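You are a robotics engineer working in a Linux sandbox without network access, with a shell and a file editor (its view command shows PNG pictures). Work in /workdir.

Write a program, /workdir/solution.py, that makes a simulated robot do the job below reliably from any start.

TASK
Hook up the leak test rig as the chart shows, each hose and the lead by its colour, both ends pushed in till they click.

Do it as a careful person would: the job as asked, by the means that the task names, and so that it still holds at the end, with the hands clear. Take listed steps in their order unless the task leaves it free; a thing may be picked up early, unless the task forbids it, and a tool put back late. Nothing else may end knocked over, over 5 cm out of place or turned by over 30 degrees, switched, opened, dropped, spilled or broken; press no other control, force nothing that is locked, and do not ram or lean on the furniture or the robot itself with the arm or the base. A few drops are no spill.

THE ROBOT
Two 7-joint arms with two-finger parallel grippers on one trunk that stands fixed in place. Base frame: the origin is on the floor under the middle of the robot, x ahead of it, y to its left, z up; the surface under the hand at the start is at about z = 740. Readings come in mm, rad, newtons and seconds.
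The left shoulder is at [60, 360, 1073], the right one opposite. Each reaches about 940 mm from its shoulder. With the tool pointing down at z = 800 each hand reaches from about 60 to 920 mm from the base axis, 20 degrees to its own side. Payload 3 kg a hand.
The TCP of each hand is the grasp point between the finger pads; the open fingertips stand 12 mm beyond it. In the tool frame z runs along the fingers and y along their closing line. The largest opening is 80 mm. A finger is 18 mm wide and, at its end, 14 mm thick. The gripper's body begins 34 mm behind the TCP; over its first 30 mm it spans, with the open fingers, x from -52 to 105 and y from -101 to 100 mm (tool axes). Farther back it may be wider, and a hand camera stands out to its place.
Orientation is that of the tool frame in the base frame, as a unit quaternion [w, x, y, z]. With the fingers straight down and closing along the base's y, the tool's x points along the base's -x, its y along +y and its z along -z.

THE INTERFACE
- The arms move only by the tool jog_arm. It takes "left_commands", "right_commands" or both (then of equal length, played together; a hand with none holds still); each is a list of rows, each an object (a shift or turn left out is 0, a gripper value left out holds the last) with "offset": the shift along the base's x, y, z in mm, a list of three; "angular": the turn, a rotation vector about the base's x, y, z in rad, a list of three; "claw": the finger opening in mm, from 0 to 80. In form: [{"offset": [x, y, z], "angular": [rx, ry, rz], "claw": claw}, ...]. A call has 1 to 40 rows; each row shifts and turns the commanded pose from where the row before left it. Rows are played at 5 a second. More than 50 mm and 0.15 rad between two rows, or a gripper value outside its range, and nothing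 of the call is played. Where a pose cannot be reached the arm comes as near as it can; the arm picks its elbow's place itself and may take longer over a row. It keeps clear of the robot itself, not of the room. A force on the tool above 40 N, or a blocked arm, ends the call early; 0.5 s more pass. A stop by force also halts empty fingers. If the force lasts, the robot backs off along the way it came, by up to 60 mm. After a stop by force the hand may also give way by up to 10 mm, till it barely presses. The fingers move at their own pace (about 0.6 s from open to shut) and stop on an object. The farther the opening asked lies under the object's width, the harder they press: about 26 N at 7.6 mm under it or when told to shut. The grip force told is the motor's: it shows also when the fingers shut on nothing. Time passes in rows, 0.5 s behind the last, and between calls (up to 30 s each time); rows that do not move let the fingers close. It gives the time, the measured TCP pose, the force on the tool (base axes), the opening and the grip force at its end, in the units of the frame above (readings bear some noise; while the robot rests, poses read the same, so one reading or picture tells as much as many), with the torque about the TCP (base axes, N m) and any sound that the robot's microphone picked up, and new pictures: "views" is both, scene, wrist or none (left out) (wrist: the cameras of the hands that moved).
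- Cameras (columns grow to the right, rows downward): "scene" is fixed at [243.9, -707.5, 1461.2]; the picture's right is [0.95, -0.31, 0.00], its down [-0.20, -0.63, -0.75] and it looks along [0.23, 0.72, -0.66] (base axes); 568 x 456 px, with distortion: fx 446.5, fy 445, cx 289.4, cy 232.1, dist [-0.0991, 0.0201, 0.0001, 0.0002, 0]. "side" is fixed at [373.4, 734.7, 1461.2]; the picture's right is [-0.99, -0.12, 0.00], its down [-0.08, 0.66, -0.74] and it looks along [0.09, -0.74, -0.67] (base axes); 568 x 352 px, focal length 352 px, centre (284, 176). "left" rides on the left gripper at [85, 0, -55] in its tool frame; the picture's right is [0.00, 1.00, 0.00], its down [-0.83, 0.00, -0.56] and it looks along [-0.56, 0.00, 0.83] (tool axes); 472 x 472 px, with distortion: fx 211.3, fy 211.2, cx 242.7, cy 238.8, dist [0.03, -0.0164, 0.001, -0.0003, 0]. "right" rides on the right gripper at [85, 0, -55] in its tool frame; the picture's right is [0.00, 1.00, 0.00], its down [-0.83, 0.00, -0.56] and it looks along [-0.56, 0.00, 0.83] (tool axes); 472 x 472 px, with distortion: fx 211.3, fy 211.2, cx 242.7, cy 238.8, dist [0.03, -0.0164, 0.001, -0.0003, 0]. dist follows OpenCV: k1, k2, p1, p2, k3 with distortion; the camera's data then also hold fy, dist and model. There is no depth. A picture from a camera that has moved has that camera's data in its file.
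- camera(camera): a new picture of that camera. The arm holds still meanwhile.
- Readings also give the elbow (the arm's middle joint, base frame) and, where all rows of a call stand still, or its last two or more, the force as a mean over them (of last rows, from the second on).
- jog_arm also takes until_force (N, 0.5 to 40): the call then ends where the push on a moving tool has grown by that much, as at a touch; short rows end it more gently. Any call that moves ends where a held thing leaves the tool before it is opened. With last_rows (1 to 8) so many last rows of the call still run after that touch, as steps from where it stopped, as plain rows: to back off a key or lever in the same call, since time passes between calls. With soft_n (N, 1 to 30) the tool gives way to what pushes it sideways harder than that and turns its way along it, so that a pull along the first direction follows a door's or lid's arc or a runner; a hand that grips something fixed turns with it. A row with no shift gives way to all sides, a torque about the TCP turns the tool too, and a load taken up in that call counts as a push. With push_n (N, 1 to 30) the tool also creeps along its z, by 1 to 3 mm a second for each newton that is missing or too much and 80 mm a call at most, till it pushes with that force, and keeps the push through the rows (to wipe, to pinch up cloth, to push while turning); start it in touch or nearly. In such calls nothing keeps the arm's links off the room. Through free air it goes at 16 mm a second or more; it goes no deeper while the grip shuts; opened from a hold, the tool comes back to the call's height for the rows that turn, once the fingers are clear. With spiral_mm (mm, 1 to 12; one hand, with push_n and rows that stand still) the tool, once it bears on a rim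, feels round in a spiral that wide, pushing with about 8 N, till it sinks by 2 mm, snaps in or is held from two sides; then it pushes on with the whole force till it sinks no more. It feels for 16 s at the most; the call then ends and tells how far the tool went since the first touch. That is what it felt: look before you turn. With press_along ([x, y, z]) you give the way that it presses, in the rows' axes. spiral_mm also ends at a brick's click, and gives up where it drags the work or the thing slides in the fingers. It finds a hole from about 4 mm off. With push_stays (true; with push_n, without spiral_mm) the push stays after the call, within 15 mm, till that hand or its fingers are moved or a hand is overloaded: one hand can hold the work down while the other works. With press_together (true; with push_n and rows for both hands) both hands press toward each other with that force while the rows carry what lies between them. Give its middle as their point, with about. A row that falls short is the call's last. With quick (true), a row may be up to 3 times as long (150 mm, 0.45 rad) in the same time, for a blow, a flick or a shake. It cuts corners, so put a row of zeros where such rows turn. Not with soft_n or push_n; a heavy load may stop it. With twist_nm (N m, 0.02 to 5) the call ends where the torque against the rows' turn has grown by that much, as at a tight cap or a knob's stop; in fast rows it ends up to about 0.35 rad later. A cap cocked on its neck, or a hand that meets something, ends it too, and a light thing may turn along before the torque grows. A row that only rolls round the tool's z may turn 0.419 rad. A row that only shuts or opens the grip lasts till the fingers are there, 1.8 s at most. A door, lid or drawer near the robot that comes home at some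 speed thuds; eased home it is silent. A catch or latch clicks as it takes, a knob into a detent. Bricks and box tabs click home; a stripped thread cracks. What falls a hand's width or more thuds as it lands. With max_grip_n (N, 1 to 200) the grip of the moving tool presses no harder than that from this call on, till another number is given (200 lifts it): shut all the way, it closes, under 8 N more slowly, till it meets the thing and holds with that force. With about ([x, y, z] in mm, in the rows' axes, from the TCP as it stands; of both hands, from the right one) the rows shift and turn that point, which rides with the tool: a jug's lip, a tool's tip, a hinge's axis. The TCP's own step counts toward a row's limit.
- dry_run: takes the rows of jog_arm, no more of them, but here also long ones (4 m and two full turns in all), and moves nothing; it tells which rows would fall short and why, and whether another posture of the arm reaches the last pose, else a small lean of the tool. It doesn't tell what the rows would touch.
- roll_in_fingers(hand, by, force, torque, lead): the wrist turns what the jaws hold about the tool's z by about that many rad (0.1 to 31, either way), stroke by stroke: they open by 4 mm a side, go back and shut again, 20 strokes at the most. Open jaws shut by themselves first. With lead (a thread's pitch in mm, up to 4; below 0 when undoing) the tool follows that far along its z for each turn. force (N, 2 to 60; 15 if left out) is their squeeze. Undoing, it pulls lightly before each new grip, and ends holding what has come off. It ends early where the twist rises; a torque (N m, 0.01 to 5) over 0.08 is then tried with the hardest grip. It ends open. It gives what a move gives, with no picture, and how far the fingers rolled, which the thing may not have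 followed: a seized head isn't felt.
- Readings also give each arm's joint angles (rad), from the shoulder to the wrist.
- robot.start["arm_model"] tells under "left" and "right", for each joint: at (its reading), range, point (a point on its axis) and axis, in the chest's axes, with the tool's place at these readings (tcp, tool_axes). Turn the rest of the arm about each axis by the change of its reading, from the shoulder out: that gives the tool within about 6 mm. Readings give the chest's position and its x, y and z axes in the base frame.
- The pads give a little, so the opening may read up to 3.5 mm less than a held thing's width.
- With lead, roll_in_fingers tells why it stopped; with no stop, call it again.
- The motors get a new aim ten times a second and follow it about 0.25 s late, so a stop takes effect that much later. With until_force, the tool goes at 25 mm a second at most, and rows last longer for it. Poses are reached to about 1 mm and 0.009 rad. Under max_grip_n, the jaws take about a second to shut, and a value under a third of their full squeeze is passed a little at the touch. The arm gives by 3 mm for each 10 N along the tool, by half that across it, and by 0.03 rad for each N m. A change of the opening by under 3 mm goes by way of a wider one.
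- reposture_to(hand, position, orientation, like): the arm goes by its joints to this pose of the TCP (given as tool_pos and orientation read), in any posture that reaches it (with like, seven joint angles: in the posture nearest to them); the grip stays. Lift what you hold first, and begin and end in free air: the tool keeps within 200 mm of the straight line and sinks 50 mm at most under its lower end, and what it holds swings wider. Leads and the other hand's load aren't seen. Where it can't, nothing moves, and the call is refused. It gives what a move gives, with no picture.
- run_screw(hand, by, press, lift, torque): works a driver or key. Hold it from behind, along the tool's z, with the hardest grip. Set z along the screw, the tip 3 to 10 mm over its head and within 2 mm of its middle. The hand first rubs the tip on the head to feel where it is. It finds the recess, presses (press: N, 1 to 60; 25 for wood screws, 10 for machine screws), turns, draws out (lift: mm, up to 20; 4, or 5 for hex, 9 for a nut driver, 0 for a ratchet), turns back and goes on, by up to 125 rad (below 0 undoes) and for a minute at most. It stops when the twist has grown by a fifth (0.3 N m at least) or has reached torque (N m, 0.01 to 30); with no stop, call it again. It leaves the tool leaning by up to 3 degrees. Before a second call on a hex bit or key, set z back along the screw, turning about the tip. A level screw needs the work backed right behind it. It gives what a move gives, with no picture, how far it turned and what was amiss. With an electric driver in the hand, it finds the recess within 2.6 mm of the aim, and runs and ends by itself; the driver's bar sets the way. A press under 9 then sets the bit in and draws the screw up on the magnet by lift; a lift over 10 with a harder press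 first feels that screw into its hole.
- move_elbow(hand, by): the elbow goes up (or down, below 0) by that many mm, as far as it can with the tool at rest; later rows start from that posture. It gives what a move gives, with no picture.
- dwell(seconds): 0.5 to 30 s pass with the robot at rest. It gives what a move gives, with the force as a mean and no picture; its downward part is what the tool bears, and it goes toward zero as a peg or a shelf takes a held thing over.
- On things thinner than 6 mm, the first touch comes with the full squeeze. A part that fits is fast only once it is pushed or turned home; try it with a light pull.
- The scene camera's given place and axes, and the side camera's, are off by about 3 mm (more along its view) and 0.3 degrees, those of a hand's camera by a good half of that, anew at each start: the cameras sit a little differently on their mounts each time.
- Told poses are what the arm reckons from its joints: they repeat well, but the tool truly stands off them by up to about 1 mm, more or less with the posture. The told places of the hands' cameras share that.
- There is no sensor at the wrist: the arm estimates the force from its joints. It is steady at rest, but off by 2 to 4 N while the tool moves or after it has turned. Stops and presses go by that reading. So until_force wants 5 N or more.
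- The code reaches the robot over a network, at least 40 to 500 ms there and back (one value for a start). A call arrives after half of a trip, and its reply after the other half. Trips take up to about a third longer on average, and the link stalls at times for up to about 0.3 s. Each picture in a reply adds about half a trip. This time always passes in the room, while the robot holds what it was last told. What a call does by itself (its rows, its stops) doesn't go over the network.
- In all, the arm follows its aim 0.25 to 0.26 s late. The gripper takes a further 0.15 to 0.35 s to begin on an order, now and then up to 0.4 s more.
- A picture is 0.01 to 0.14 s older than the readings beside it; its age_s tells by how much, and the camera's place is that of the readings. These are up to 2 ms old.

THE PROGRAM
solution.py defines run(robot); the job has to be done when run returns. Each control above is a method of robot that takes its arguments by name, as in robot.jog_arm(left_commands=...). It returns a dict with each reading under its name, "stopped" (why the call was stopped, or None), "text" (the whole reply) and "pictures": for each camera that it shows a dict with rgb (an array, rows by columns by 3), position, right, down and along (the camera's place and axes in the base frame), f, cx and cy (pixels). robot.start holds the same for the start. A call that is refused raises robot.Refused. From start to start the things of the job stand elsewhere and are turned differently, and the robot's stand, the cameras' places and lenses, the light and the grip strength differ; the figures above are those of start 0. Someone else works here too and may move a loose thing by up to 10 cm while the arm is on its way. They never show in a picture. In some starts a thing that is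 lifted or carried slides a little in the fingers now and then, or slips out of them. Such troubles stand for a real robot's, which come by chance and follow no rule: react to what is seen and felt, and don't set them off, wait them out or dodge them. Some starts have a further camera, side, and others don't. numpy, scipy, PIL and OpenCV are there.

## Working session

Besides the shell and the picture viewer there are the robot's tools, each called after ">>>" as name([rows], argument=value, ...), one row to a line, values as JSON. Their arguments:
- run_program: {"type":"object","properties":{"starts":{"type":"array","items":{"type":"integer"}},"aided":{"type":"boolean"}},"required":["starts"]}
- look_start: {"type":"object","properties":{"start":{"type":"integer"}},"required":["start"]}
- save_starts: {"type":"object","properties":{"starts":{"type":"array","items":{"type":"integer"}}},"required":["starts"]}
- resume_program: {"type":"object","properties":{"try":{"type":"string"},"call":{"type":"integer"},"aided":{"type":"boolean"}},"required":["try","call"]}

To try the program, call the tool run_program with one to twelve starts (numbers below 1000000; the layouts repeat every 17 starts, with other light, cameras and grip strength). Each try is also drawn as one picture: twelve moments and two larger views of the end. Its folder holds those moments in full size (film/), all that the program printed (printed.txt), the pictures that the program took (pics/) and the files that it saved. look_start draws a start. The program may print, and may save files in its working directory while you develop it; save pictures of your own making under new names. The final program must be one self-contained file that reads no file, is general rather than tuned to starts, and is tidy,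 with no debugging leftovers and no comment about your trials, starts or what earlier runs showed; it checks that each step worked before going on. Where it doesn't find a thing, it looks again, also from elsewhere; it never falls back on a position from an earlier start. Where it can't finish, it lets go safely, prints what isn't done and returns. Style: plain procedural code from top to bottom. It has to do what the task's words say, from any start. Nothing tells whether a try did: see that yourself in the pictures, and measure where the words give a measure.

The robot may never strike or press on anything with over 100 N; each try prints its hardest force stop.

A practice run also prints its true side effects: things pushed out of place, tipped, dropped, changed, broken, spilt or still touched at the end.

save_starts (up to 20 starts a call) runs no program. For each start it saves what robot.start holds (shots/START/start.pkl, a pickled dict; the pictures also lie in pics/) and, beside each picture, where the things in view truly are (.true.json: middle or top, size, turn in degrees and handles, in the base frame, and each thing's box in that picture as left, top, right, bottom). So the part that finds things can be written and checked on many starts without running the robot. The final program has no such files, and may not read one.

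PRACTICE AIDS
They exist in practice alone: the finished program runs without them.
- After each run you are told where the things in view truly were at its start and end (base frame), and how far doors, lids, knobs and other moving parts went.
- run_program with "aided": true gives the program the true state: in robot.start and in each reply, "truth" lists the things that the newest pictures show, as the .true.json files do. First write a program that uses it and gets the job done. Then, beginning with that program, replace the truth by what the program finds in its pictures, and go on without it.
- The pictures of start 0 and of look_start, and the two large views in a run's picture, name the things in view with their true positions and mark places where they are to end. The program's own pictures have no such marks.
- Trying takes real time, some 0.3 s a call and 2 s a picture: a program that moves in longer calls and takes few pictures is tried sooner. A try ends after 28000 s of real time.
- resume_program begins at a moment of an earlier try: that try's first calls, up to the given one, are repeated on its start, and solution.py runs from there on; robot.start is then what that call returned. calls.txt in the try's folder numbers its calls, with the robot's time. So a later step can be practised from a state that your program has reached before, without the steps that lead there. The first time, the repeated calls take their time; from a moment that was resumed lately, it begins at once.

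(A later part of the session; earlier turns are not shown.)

View /workdir/v/a.png

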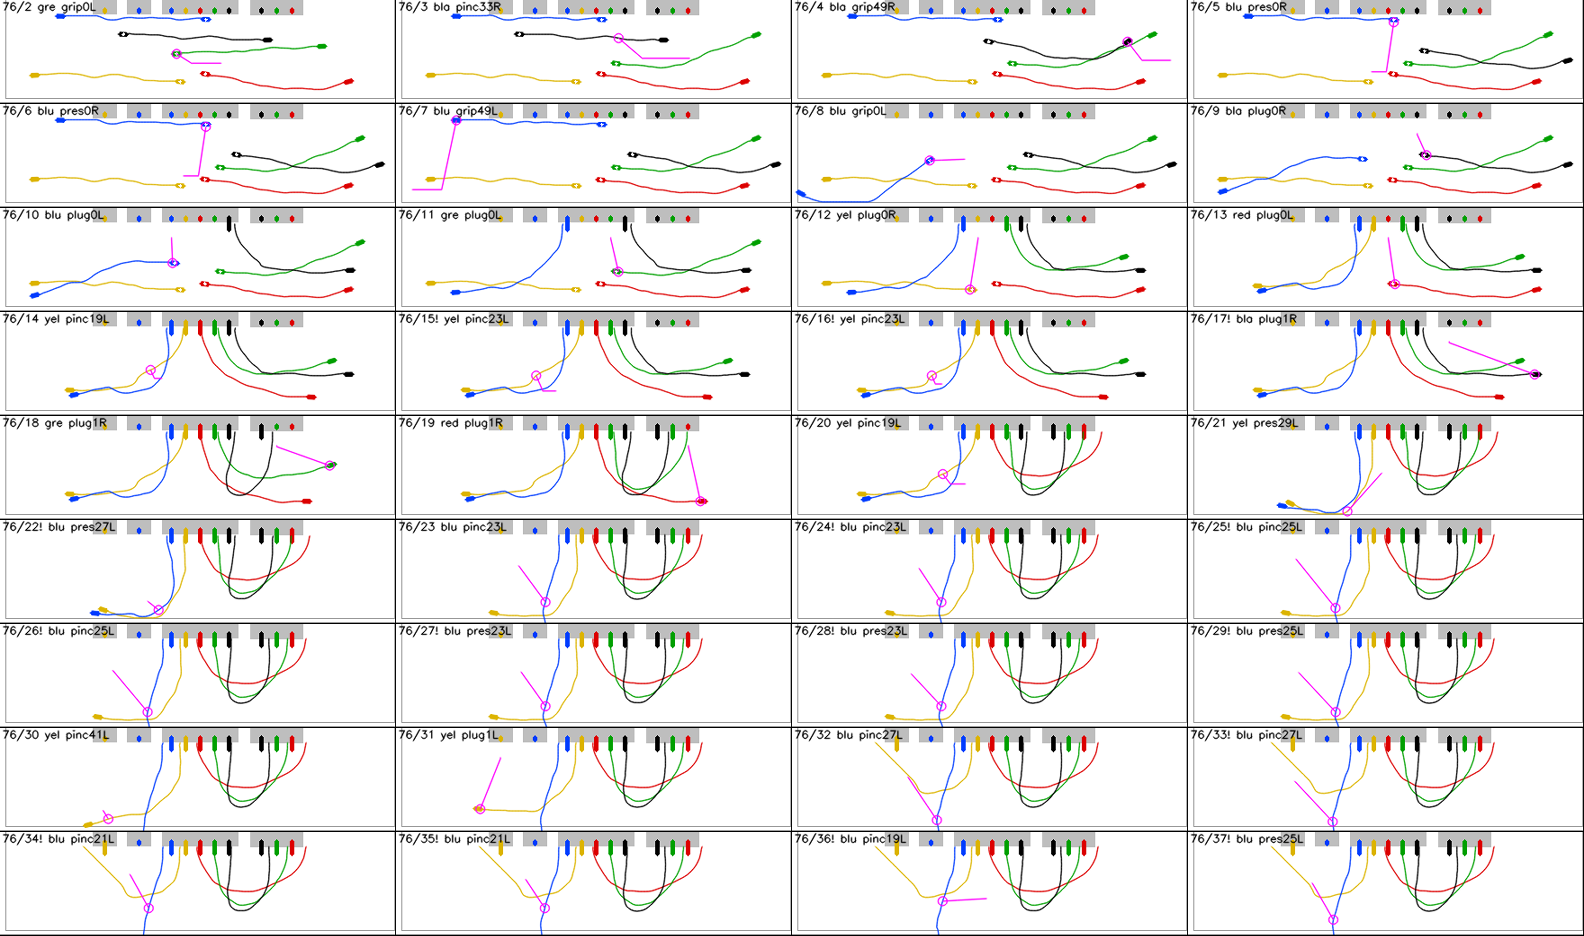

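```bash
cd /workdir && ls && wc -l src/*.py
```

```text
base.py
build.py
cam.py
e1.py
e2.py
e3.py
e4.py
e5.py
e6.py
e7.py
ed.py
kin.py
lib.py
map1.py
mont.py
pics
ports.py
probe1.py
probe2.py
probe3.py
roll.py
runs
shots
show.py
sim.py
sol_015.py
solution.py
src
src_v1
src_v2
src_v3
start0
t1.py
t10.py
t11.py
t12.py
t13.py
t14.py
t15.py
t16.py
t17.py
t18.py
t19.py
t2.py
t20.py
t21.py
t22.py
t23.py
t24.py
t25.py
t26.py
t27.py
t28.py
t29.py
t3.py
t30.py
t4.py
t5.py
t6.py
t7.py
t8.py
t9.py
tr.py
u.py
v
v.py
vl.py
vm.py
vp.py
vr.py
   48 src/dev.py
   19 src/dev_collect.py
  180 src/p1_geometry.py
  259 src/p2_arms.py
  142 src/p3_rig.py
  224 src/p4_hoses.py
  415 src/p5_plan.py
  201 src/p6_act.py
 1488 total
```

```bash
cd /workdir && cat src/p1_geometry.py src/p2*.py
```

```text
"""Hook up the leak test rig as its chart shows.

The hand cameras find the ports and read the chart. The hoses are drawn apart to
their own sides, and then each end is picked up and pushed in till it clicks.

Lengths are in mm, angles in degrees. All work is done in the rig's frame: x into
the devices and zero at their fronts, y to the left along the row of ports and zero
at its middle, z up from the bench. A pose is (x, y, z, heading, lean): the hand's
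camera lies toward the heading, and the fingers lean toward it.
"""
from collections import Counter
from itertools import chain as join, combinations, groupby, product
from types import SimpleNamespace

import cv2
import numpy as np
from scipy import ndimage
from scipy.sparse import coo_matrix
from scipy.sparse.csgraph import dijkstra
from scipy.spatial.transform import Rotation

HANDS = ("left", "right")
SIDE = {"left": 1, "right": -1}
COLOURS = ("yellow", "red", "blue", "green", "black")
HUES = np.array([(0.32, 0.16, -0.48), (0.41, -0.19, -0.21), (-0.36, -0.06, 0.42), (-0.19, 0.26, -0.07)])

BENCH_HEIGHT = 740.0    # in the base frame, roughly
PORTS = 10
PORT_HEIGHT = 50.0
RADIUS = 7.5            # of a coupling's body
BODY = 28.0             # length of a coupling's body
FERRULE = 10.0
PIN = {"yellow": 16.0, "red": 16.0, "blue": 16.0, "green": 16.0, "black": 11.0}
HOSE = 440.0            # length between the ferrules
GRIP_BACK = 7.0         # of the TCP behind the middle of a coupling's body
STAND_OFF = -52.0       # x of the TCP from where a coupling is aimed at its port
LIFT = 32.0             # of a hose that is moved on the bench
CARRY = 95.0            # height of the TCP on the way to a port
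HIGH = 240.0            # height from which the hands look and change their posture
CELL = 2.0              # of the bench map
LINK = 10.0             # between the points of a hose's line
RODS = 12               # in the chain that stands for a hose when a move is weighed
LEAST_EASE = 0.045      # rad that a posture must keep from trouble
SURE = 0.55             # the least score of a coupling in a picture


class Trouble(Exception):
    """A step did not work as planned."""


# ---------------------------------------------------------------- geometry

def unit(heading):
    """The level direction of a heading."""
    angle = np.radians(heading)
    return np.stack([np.cos(angle), np.sin(angle)], -1)


def heading_of(vector):
    return np.degrees(np.arctan2(vector[..., 1], vector[..., 0]))


def wrap(angle):
    return (angle + 180) % 360 - 180


def tool_axes(poses):
    """The tool's axes, as matrix columns, for one pose or for an array of them."""
    poses = np.asarray(poses, float)
    heading, lean = np.radians(poses[..., 3]), np.radians(poses[..., 4])
    c, s, cl, sl = np.cos(heading), np.sin(heading), np.cos(lean), np.sin(lean)
    return np.stack([np.stack([c * cl, s * cl, sl], -1),
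                     np.stack([s, -c, 0 * c], -1),
                     np.stack([c * sl, s * sl, -cl], -1)], -1)


def between(waypoints, step, turn):
    """Poses along the waypoints, at most step mm and turn degrees apart, without the first."""
    waypoints = np.asarray(waypoints, float)
    poses = []
    for start, end in zip(waypoints, waypoints[1:]):
        change = end - start
        count = max(1, int(np.ceil(max(np.linalg.norm(change[:3]) / step, np.hypot(*change[3:]) / turn))))
        poses += [start + change * k / count for k in range(1, count + 1)]
    return np.array(poses)


def grid(*ranges):
    return np.stack(np.meshgrid(*ranges, indexing="ij"), -1)


# ---------------------------------------------------------------- pictures

def take_picture(job, hand):
    """A picture from a hand's camera, with the camera's place in the rig's frame."""
    data = job.robot.camera(camera=hand)["pictures"][hand]
    axes = np.array([data["right"], data["down"], data["along"]]) @ job.axes
    shift, turn = job.mounts[hand] @ axes
    return SimpleNamespace(
        rgb=np.asarray(data["rgb"], np.float32), hand=hand,
        place=(np.asarray(data["position"]) - job.origin) @ job.axes + shift,
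        axes=Rotation.from_rotvec(turn).apply(axes),
        focal=np.array([data["f"], data.get("fy", data["f"])]),
        centre=np.array([data["cx"], data["cy"]]),
        dist=np.asarray(data.get("dist", np.zeros(5)), float),
        tool=measured_pose(job, hand), gap=job.reading[hand + "_finger_gap"])


def project(picture, points):
    """The pixels at which points show; far outside the picture for those out of view."""
    local = (np.asarray(points, float) - picture.place) @ picture.axes.T
    depth = np.maximum(local[..., 2], 1e-3)
    x, y = local[..., 0] / depth, local[..., 1] / depth
    k1, k2, p1, p2, k3 = picture.dist
    r2 = np.minimum(x * x + y * y, 3.0)
    gain = 1 + r2 * (k1 + r2 * (k2 + r2 * k3))
    bent = np.stack([x * gain + 2 * p1 * x * y + p2 * (r2 + 2 * x * x),
                     y * gain + p1 * (r2 + 2 * y * y) + 2 * p2 * x * y], -1)
    return np.clip(bent * picture.focal + picture.centre, -3000, 3000)


def sample(image, pixels):
    """The image's values at an array of pixels; zero outside it."""
    flat = pixels.reshape(-1, 2).astype(np.float32)
    count = len(flat)
    flat = np.vstack([flat, np.zeros((-count % 1000, 2), np.float32)]).reshape(-1, 1000, 2)
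    values = cv2.remap(image, flat, None, cv2.INTER_LINEAR, borderMode=cv2.BORDER_CONSTANT)
    return values.reshape(-1, *image.shape[2:])[:count].reshape(*pixels.shape[:-1], *image.shape[2:])


def box_points(xs, ys, zs, spacing):
    """Points along the edges of a box."""
    lines = [np.linspace(low, high, int(np.ceil(abs(high - low) / spacing)) + 1) for low, high in (xs, ys, zs)]
    edges = grid(lines[0], ys, zs), grid(xs, lines[1], zs), grid(xs, ys, lines[2])
    return np.unique(np.vstack([edge.reshape(-1, 3) for edge in edges]), axis=0)


def open_view(picture):
    """1 where the picture shows the room, 0 where the hand itself is in the way."""
    view = np.ones(picture.rgb.shape[:2], np.float32)
    parts = [box_points((-30, 30), (-101, 101), (-34, -45), 10)]
    for sign in (1, -1):
        inner = picture.gap / 2 - 1.5
        parts.append(box_points((-11, 11), (sign * inner, sign * (inner + 17)), (14, -9), 10))
        parts.append(np.vstack([parts[-1][parts[-1][:, 2] < -8],
                                box_points((-13, 13), (sign * (inner + 2), sign * (inner + 31)), (-28, -40), 10)]))
    tcp, axes = picture.tool
    for part in parts:
        hull = cv2.convexHull(project(picture, tcp + part @ axes.T).round().astype(np.int32))
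        cv2.fillConvexPoly(view, hull, 0)
    view[:2], view[-2:], view[:, :2], view[:, -2:] = 0, 0, 0, 0
    return cv2.erode(view, np.ones((5, 5)))


def find_tints(picture, window):
    """How much each pixel has of each hose colour, against its surroundings, and last whether it is in view."""
    view, rgb = open_view(picture), picture.rgb + 1
    balanced = rgb / np.median((rgb / rgb.mean(2, keepdims=True))[view > 0], 0)
    ratio = balanced / (cv2.medianBlur(np.minimum(balanced.mean(2), 255).astype(np.uint8), window)[..., None] + 1.0)
    level = ratio.mean(2, keepdims=True)
    chroma = ratio - level
    size, full = np.linalg.norm(chroma, axis=2, keepdims=True) + 1e-6, np.linalg.norm(HUES, axis=1)
    likeness = chroma @ HUES.T / size / full
    coloured = size / full * np.clip((likeness - 0.85) / 0.08, 0, 1)
    black = (0.8 - level) / 0.45 * np.clip((0.3 - size / level) / 0.12, 0, 1)
    tints = np.clip(np.dstack([coloured, black, np.ones_like(level)]), 0, 1)
    picture.tints = (tints * view[..., None]).astype(np.float32)
    return picture


def tints_at(picture, points, channels):
    return sample(np.ascontiguousarray(picture.tints[..., channels]), project(picture, points))


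def peaks(score, spacing, least):
    """Indices of the local maxima of a map that exceed least, best first."""
    found = np.argwhere((score == ndimage.maximum_filter(score, spacing)) & (score > least))
    return found[np.argsort(-score[tuple(found.T)])]


# ---------------------------------------------------------------- arms

def measured_pose(job, hand):
    """The TCP and the tool's axes as last read."""
    w, x, y, z = job.reading[hand + "_orientation"]
    tcp = (np.asarray(job.reading[hand + "_tool_pos"]) - job.origin) @ job.axes
    return tcp, job.axes.T @ Rotation.from_quat([x, y, z, w]).as_matrix()


def pose_of(tcp, axes, near=0.0):
    """The pose of a TCP and tool axes, with its heading within half a turn of near."""
    heading = heading_of(np.array([-axes[1, 1], axes[0, 1]]))
    return np.array([*tcp, near + wrap(heading - near), np.degrees(np.arctan2(axes[2, 0], -axes[2, 2]))])


def where(job, hand, near=0.0):
    return pose_of(*measured_pose(job, hand), near)


def arm_chain(job, hand, angles):
    """For rows of joint angles: the TCPs, tool axes, Jacobians and joint places."""
    model = job.robot.start["arm_model"][hand]
    chest = job.axes.T @ np.array(job.reading["chest axes"]).T
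    turn = np.tile(chest, (len(angles), 1, 1))
    shift = np.tile((np.array(job.reading["chest position"]) - job.origin) @ job.axes, (len(angles), 1))
    axes, places = [], []
    for axis, point, change in zip(np.array(model["axis"]), np.array(model["point"]), (angles - model["at"]).T):
        axes.append(turn @ axis)
        places.append(turn @ point + shift)
        turn = turn @ Rotation.from_rotvec(change[:, None] * axis).as_matrix()
        shift = places[-1] - turn @ point
    tcp = turn @ model["tcp"] + shift
    axes, places = np.stack(axes, 1), np.stack(places, 1)
    jacobian = np.concatenate([np.cross(axes, tcp[:, None] - places) / 1000, axes], 2).transpose(0, 2, 1)
    return tcp, turn @ np.array(model["tool_axes"]).T, jacobian, places


def step_to(job, hand, angles, pose):
    """The least change of the joints that brings the tool to a near pose, as the arm makes it."""
    low, high = np.array(job.robot.start["arm_model"][hand]["range"]).T
    tcp, axes, jacobian, _ = arm_chain(job, hand, angles)
    twist = Rotation.from_matrix(tool_axes(pose) @ axes.transpose(0, 2, 1)).as_rotvec()
    error = np.concatenate([(pose[:3] - tcp) / 1000, twist], 1)[..., None]
    change, at_end = np.zeros_like(angles), np.zeros(angles.shape, bool)
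    for _ in range(2):
        across = jacobian.transpose(0, 2, 1) * ~at_end[..., None]
        left = error - jacobian @ change[..., None]
        change = change + (across @ np.linalg.solve(jacobian @ across + 1e-4 * np.eye(6), left))[..., 0]
        change = change / np.maximum(np.abs(change).max(1, keepdims=True) / 0.7, 1)
        at_end = (angles + change < low) | (angles + change > high)
        change = np.clip(angles + change, low, high) - angles
    return angles + change


def postures_at(job, hand, pose):
    """Joint angles that reach a pose, found from beginnings all over the joints' ranges."""
    low, high = np.array(job.robot.start["arm_model"][hand]["range"]).T
    angles = job.random.uniform(low, high, (400, 7))
    angles[:, 3] = 2.3
    for _ in range(14):
        before, angles = angles, step_to(job, hand, angles, pose)
    angles = angles[(np.abs(angles - before).max(1) < 0.005) & (np.minimum(angles - low, high - angles).min(1) > 0.05)]
    return angles[np.unique(np.round(angles / 0.15), axis=0, return_index=True)[1]]


def ease_of(job, hand, angles):
    """How far postures are from trouble, in rad."""
    low, high = np.array(job.robot.start["arm_model"][hand]["range"]).T
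    tcp, axes, jacobian, places = arm_chain(job, hand, angles)
    shoulder, elbow, wrist = places[:, 0], places[:, 3], places[:, 4]
    forearm = np.stack([elbow, (elbow + wrist) / 2, wrist], 1)
    corners = tcp[:, None] + np.array([(0, 100, -60), (0, -100, -60), (110, 0, -70)]) @ axes.transpose(0, 2, 1)
    folded = 2.84 + 0.15 * (np.abs(angles[:, 4]) < 0.6)
    return np.min([np.minimum(angles - low, high - angles).min(1) + 0.06,                # a joint's end
                   angles[:, 3] - 0.65,                                                  # arm stretched
                   2 * (folded - angles[:, 3]),                                          # forearm at the shoulder
                   (np.linalg.norm((corners - shoulder[:, None])[..., :2], axis=2).min(1) - 125) / 200,
                   4 * np.linalg.svd(jacobian, compute_uv=False)[:, -1] - 0.1,           # singular posture
                   (elbow[:, 2] - shoulder[:, 2] - 30) / 300,                            # elbow low
                   (SIDE[hand] * (elbow[:, 1] - shoulder[:, 1]) + 300) / 300,            # elbow at the other arm
                   (distance_to_rig(job, forearm).min(1) - 75) / 100], 0)


def follow(job, hand, angles, waypoints):
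    """Where each posture ends when the tool follows waypoints, and its least ease on the way; below 0 if it fails."""
    angles, ease = angles.copy(), ease_of(job, hand, angles)
    for pose in between(waypoints, 25, 7):
        alive = ease > LEAST_EASE
        if not alive.any():
            break
        after = step_to(job, hand, step_to(job, hand, angles[alive], pose), pose)
        tcp, axes, _, _ = arm_chain(job, hand, after)
        missed = np.linalg.norm(tcp - pose[:3], axis=1) + 100 * np.abs(axes - tool_axes(pose)).max((1, 2)) > 2
        rushed = np.abs(after - angles[alive]).max(1) > 0.45
        angles[alive], ease[alive] = after, np.minimum(ease[alive], ease_of(job, hand, after)) * ~(missed | rushed)
    return angles, np.where(ease > LEAST_EASE, np.minimum(ease, 0.4), -1)


def oddness(job, hand, angles):
    """A small charge for postures far from the one that the arm began in, and a large one near those that failed."""
    charge = 0.05 * np.linalg.norm(angles - job.robot.start["arm_model"][hand]["at"], axis=-1)
    return charge + sum(0.3 * np.exp(-2 * ((angles - failed) ** 2).sum(-1)) for failed in job.failed[hand])


def ways_up(job, pose):
    """Ways from a pose to a height at which the arm may change its posture, the plainest first."""
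    x, y, z, heading, lean = pose
    over = np.clip(x, -100, -70)
    if z > PORT_HEIGHT:
        rise = [pose + (-16, 0, 50, 0, 0)]
    elif x > -120:
        rise = [at_height(pose, 80 if x < -90 else 140), at_height(pose, 175)]
    else:
        rise = [at_height(pose, 40), at_height(pose, 80) + (0.3 * (over - x), 0, 0, 0, 0)]
    away = (heading / 2, 33) if abs(heading) < 125 else (heading, -28)
    tops = [[(over, y, HIGH - 10, heading, lean / 4)], [(over, y, HIGH - 20, *away)]]
    for aside, turn in product((0, 130, -130), ((0, 50), (60, 15), (-60, 15))):
        tops.append([(-25, y + aside, height, *turn) for height in (HIGH - 25, HIGH + 10)])
    ways = (np.array([*rise, *top]) for top in tops if abs(top[0][3] - heading) < 130)
    return (way for way in ways if hand_room(job, between(way, 20, 10)).min() > min(5, hand_room(job, pose) - 1))


def best_ways_up(job, hand, angles, pose):
    """For each posture at a pose: the first way up that it can follow, its posture at the top, and its ease."""
    ways, tops, ease = [None] * len(angles), angles.copy(), np.full(len(angles), -1.0)
    for way in ways_up(job, pose):
        left = np.flatnonzero(ease < 0.1)
        if len(left) <= len(angles) / 3:
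            break
        for number, top, value in zip(left, *follow(job, hand, angles[left], [pose, *way])):
            if value > ease[number]:
                ways[number], tops[number], ease[number] = way, top, value
    return ways, tops, ease


def plan_arm(job, hand, path):
    """How an arm does best to follow a path: its first posture, and its ways down and up. None if it cannot."""
    first = postures_at(job, hand, path[0])
    last, ease = follow(job, hand, first, path)
    first, last, ease = first[ease > 0], last[ease > 0], ease[ease > 0]
    if not len(first):
        return None
    downs, tops, down_ease = best_ways_up(job, hand, first, path[0])
    ups, _, up_ease = best_ways_up(job, hand, last, path[-1])
    ease = np.min([down_ease, ease, up_ease], 0)
    merit = np.where(ease > 0, ease - oddness(job, hand, tops), -np.inf)
    best = merit.argmax()
    if ease[best] <= 0:
        return None
    return SimpleNamespace(hand=hand, angles=tops[best], down=downs[best][::-1], up=ups[best], merit=merit[best])


def choose_arm(job, path):
    """The plan of the arm that follows a path best, or None if neither can."""
    middle = np.mean(path, 0)[1] + job.origin[1]
    arms = [plan_arm(job, hand, path) for hand in HANDS if out_of_reach(job, hand, path).max() < 40]
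    return max(filter(None, arms), key=lambda arm: arm.merit + SIDE[arm.hand] * middle / 1500, default=None)


def wrists_of(poses):
    return np.asarray(poses)[..., :3] - 210 * tool_axes(poses)[..., 2]


def out_of_reach(job, hand, poses, margin=0.0):
    """Roughly by how much poses are too near to a shoulder, too far from it or too far on the other side."""
    shoulder = arm_chain(job, hand, np.array([job.robot.start["arm_model"][hand]["at"]]))[3][0, 0]
    distance = np.linalg.norm(wrists_of(poses) - shoulder, axis=-1)
    across = -SIDE[hand] * (np.asarray(poses)[..., 1] + job.origin[1])
    return np.maximum(np.max([230 - distance, distance - 735, across - 290], 0) + margin, 0)


def rows_through(job, hand, waypoints, step, turn):
    """The poses from a hand's present aim through waypoints, and the jog rows between them."""
    tcp, axes = job.aim[hand]
    poses = between([pose_of(tcp, axes, waypoints[0][3]), *waypoints], step, turn)
    rows = []
    for pose in poses:
        twist = Rotation.from_matrix(tool_axes(pose) @ axes.T).as_rotvec()
        rows.append({"offset": (job.axes @ (pose[:3] - tcp)).tolist(), "angular": (job.axes @ twist).tolist()})
        tcp, axes = pose[:3], tool_axes(pose)
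    return poses, rows


def jog(job, hand, rows, **options):
    """Play rows with one hand. Gives the reason if they were stopped."""
    job.reading = job.robot.jog_arm(**{hand + "_commands": rows}, **options)
    job.heard += " " + str(job.reading.get("heard", ""))
    if job.reading["stopped"] or "push_n" in options:
        job.aim[hand] = measured_pose(job, hand)
    return job.reading["stopped"]


def move(job, hand, *waypoints, step=40.0, turn=7.5, claw=None, **options):
    """Move a hand through waypoints. Gives the reason if it was stopped on the way."""
    poses, rows = rows_through(job, hand, waypoints, step, turn)
    if claw is not None:
        rows[0]["claw"] = float(claw)
    for begin in range(0, len(rows), 40):
        stopped = jog(job, hand, rows[begin:begin + 40], **options)
        if stopped:
            return stopped
        goal = poses[begin:begin + 40][-1]
        if np.abs(where(job, hand, goal[3]) - goal).max() > 6:
            job.aim[hand] = measured_pose(job, hand)
            return "it fell short"
        job.aim[hand] = goal[:3], tool_axes(goal)
    return None


def travel(job, hand, *waypoints, **options):
    """Move a hand through free air, and check that it arrived."""
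    stopped = move(job, hand, *waypoints, **options)
    if stopped:
        raise Trouble(f"the {hand} hand did not get where it should ({stopped})")


def set_fingers(job, hand, gap):
    """Open or shut the fingers. Gives their gap."""
    jog(job, hand, [{"claw": float(gap)}])
    return job.reading[hand + "_finger_gap"]


def check_reach(job, hand, waypoints):
    """Ask the robot whether a hand can follow waypoints from where it is."""
    rows = rows_through(job, hand, waypoints, 150, 30)[1]
    text = job.robot.dry_run(**{hand + "_commands": rows[:40]})["text"]
    if "would fall short" in text:
        raise Trouble(text)


def take_posture(job, hand, pose, angles=None):
    """Bring an empty hand by its joints to a pose high above the bench."""
    if angles is None:
        angles = postures_at(job, hand, pose)
        angles = angles[np.argmax(np.minimum(ease_of(job, hand, angles), 0.3) - oddness(job, hand, angles))]
    x, y, z, w = Rotation.from_matrix(job.axes @ tool_axes(pose)).as_quat()
    try:
        job.reading = job.robot.reposture_to(hand=hand, position=(job.origin + job.axes @ pose[:3]).tolist(),
                                             orientation=[w, x, y, z], like=angles.tolist())
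    except job.robot.Refused as refusal:
        raise Trouble(str(refusal)) from refusal
    job.aim[hand] = measured_pose(job, hand)
    if job.reading["stopped"] or np.linalg.norm(job.aim[hand][0] - pose[:3]) > 10:
        raise Trouble(f"the {hand} arm did not take its posture ({job.reading['stopped']})")


def distance_to_rig(job, points, plugs=()):
    """How far points are from the devices, the chart, the plugged couplings and those to come; below 0 inside."""
    plugs = [((-BODY - FERRULE - 18, y - 10, PORT_HEIGHT - 20), (0, y + 10, PORT_HEIGHT + 9))
             for y in job.ports[sorted({*job.plugged, *plugs}), 1]]
    distance = np.full(points.shape[:-1], 1000, np.float32)
    points = np.ascontiguousarray(np.moveaxis(points, -1, 0), np.float32)
    for low, high in job.boxes + plugs:
        beyond = [np.maximum(low[k] - points[k], points[k] - high[k]) for k in range(3)]
        outside = np.sqrt(sum(np.maximum(part, 0) ** 2 for part in beyond))
        distance = np.minimum(distance, outside + np.minimum(np.maximum.reduce(beyond), 0))
    return distance
```

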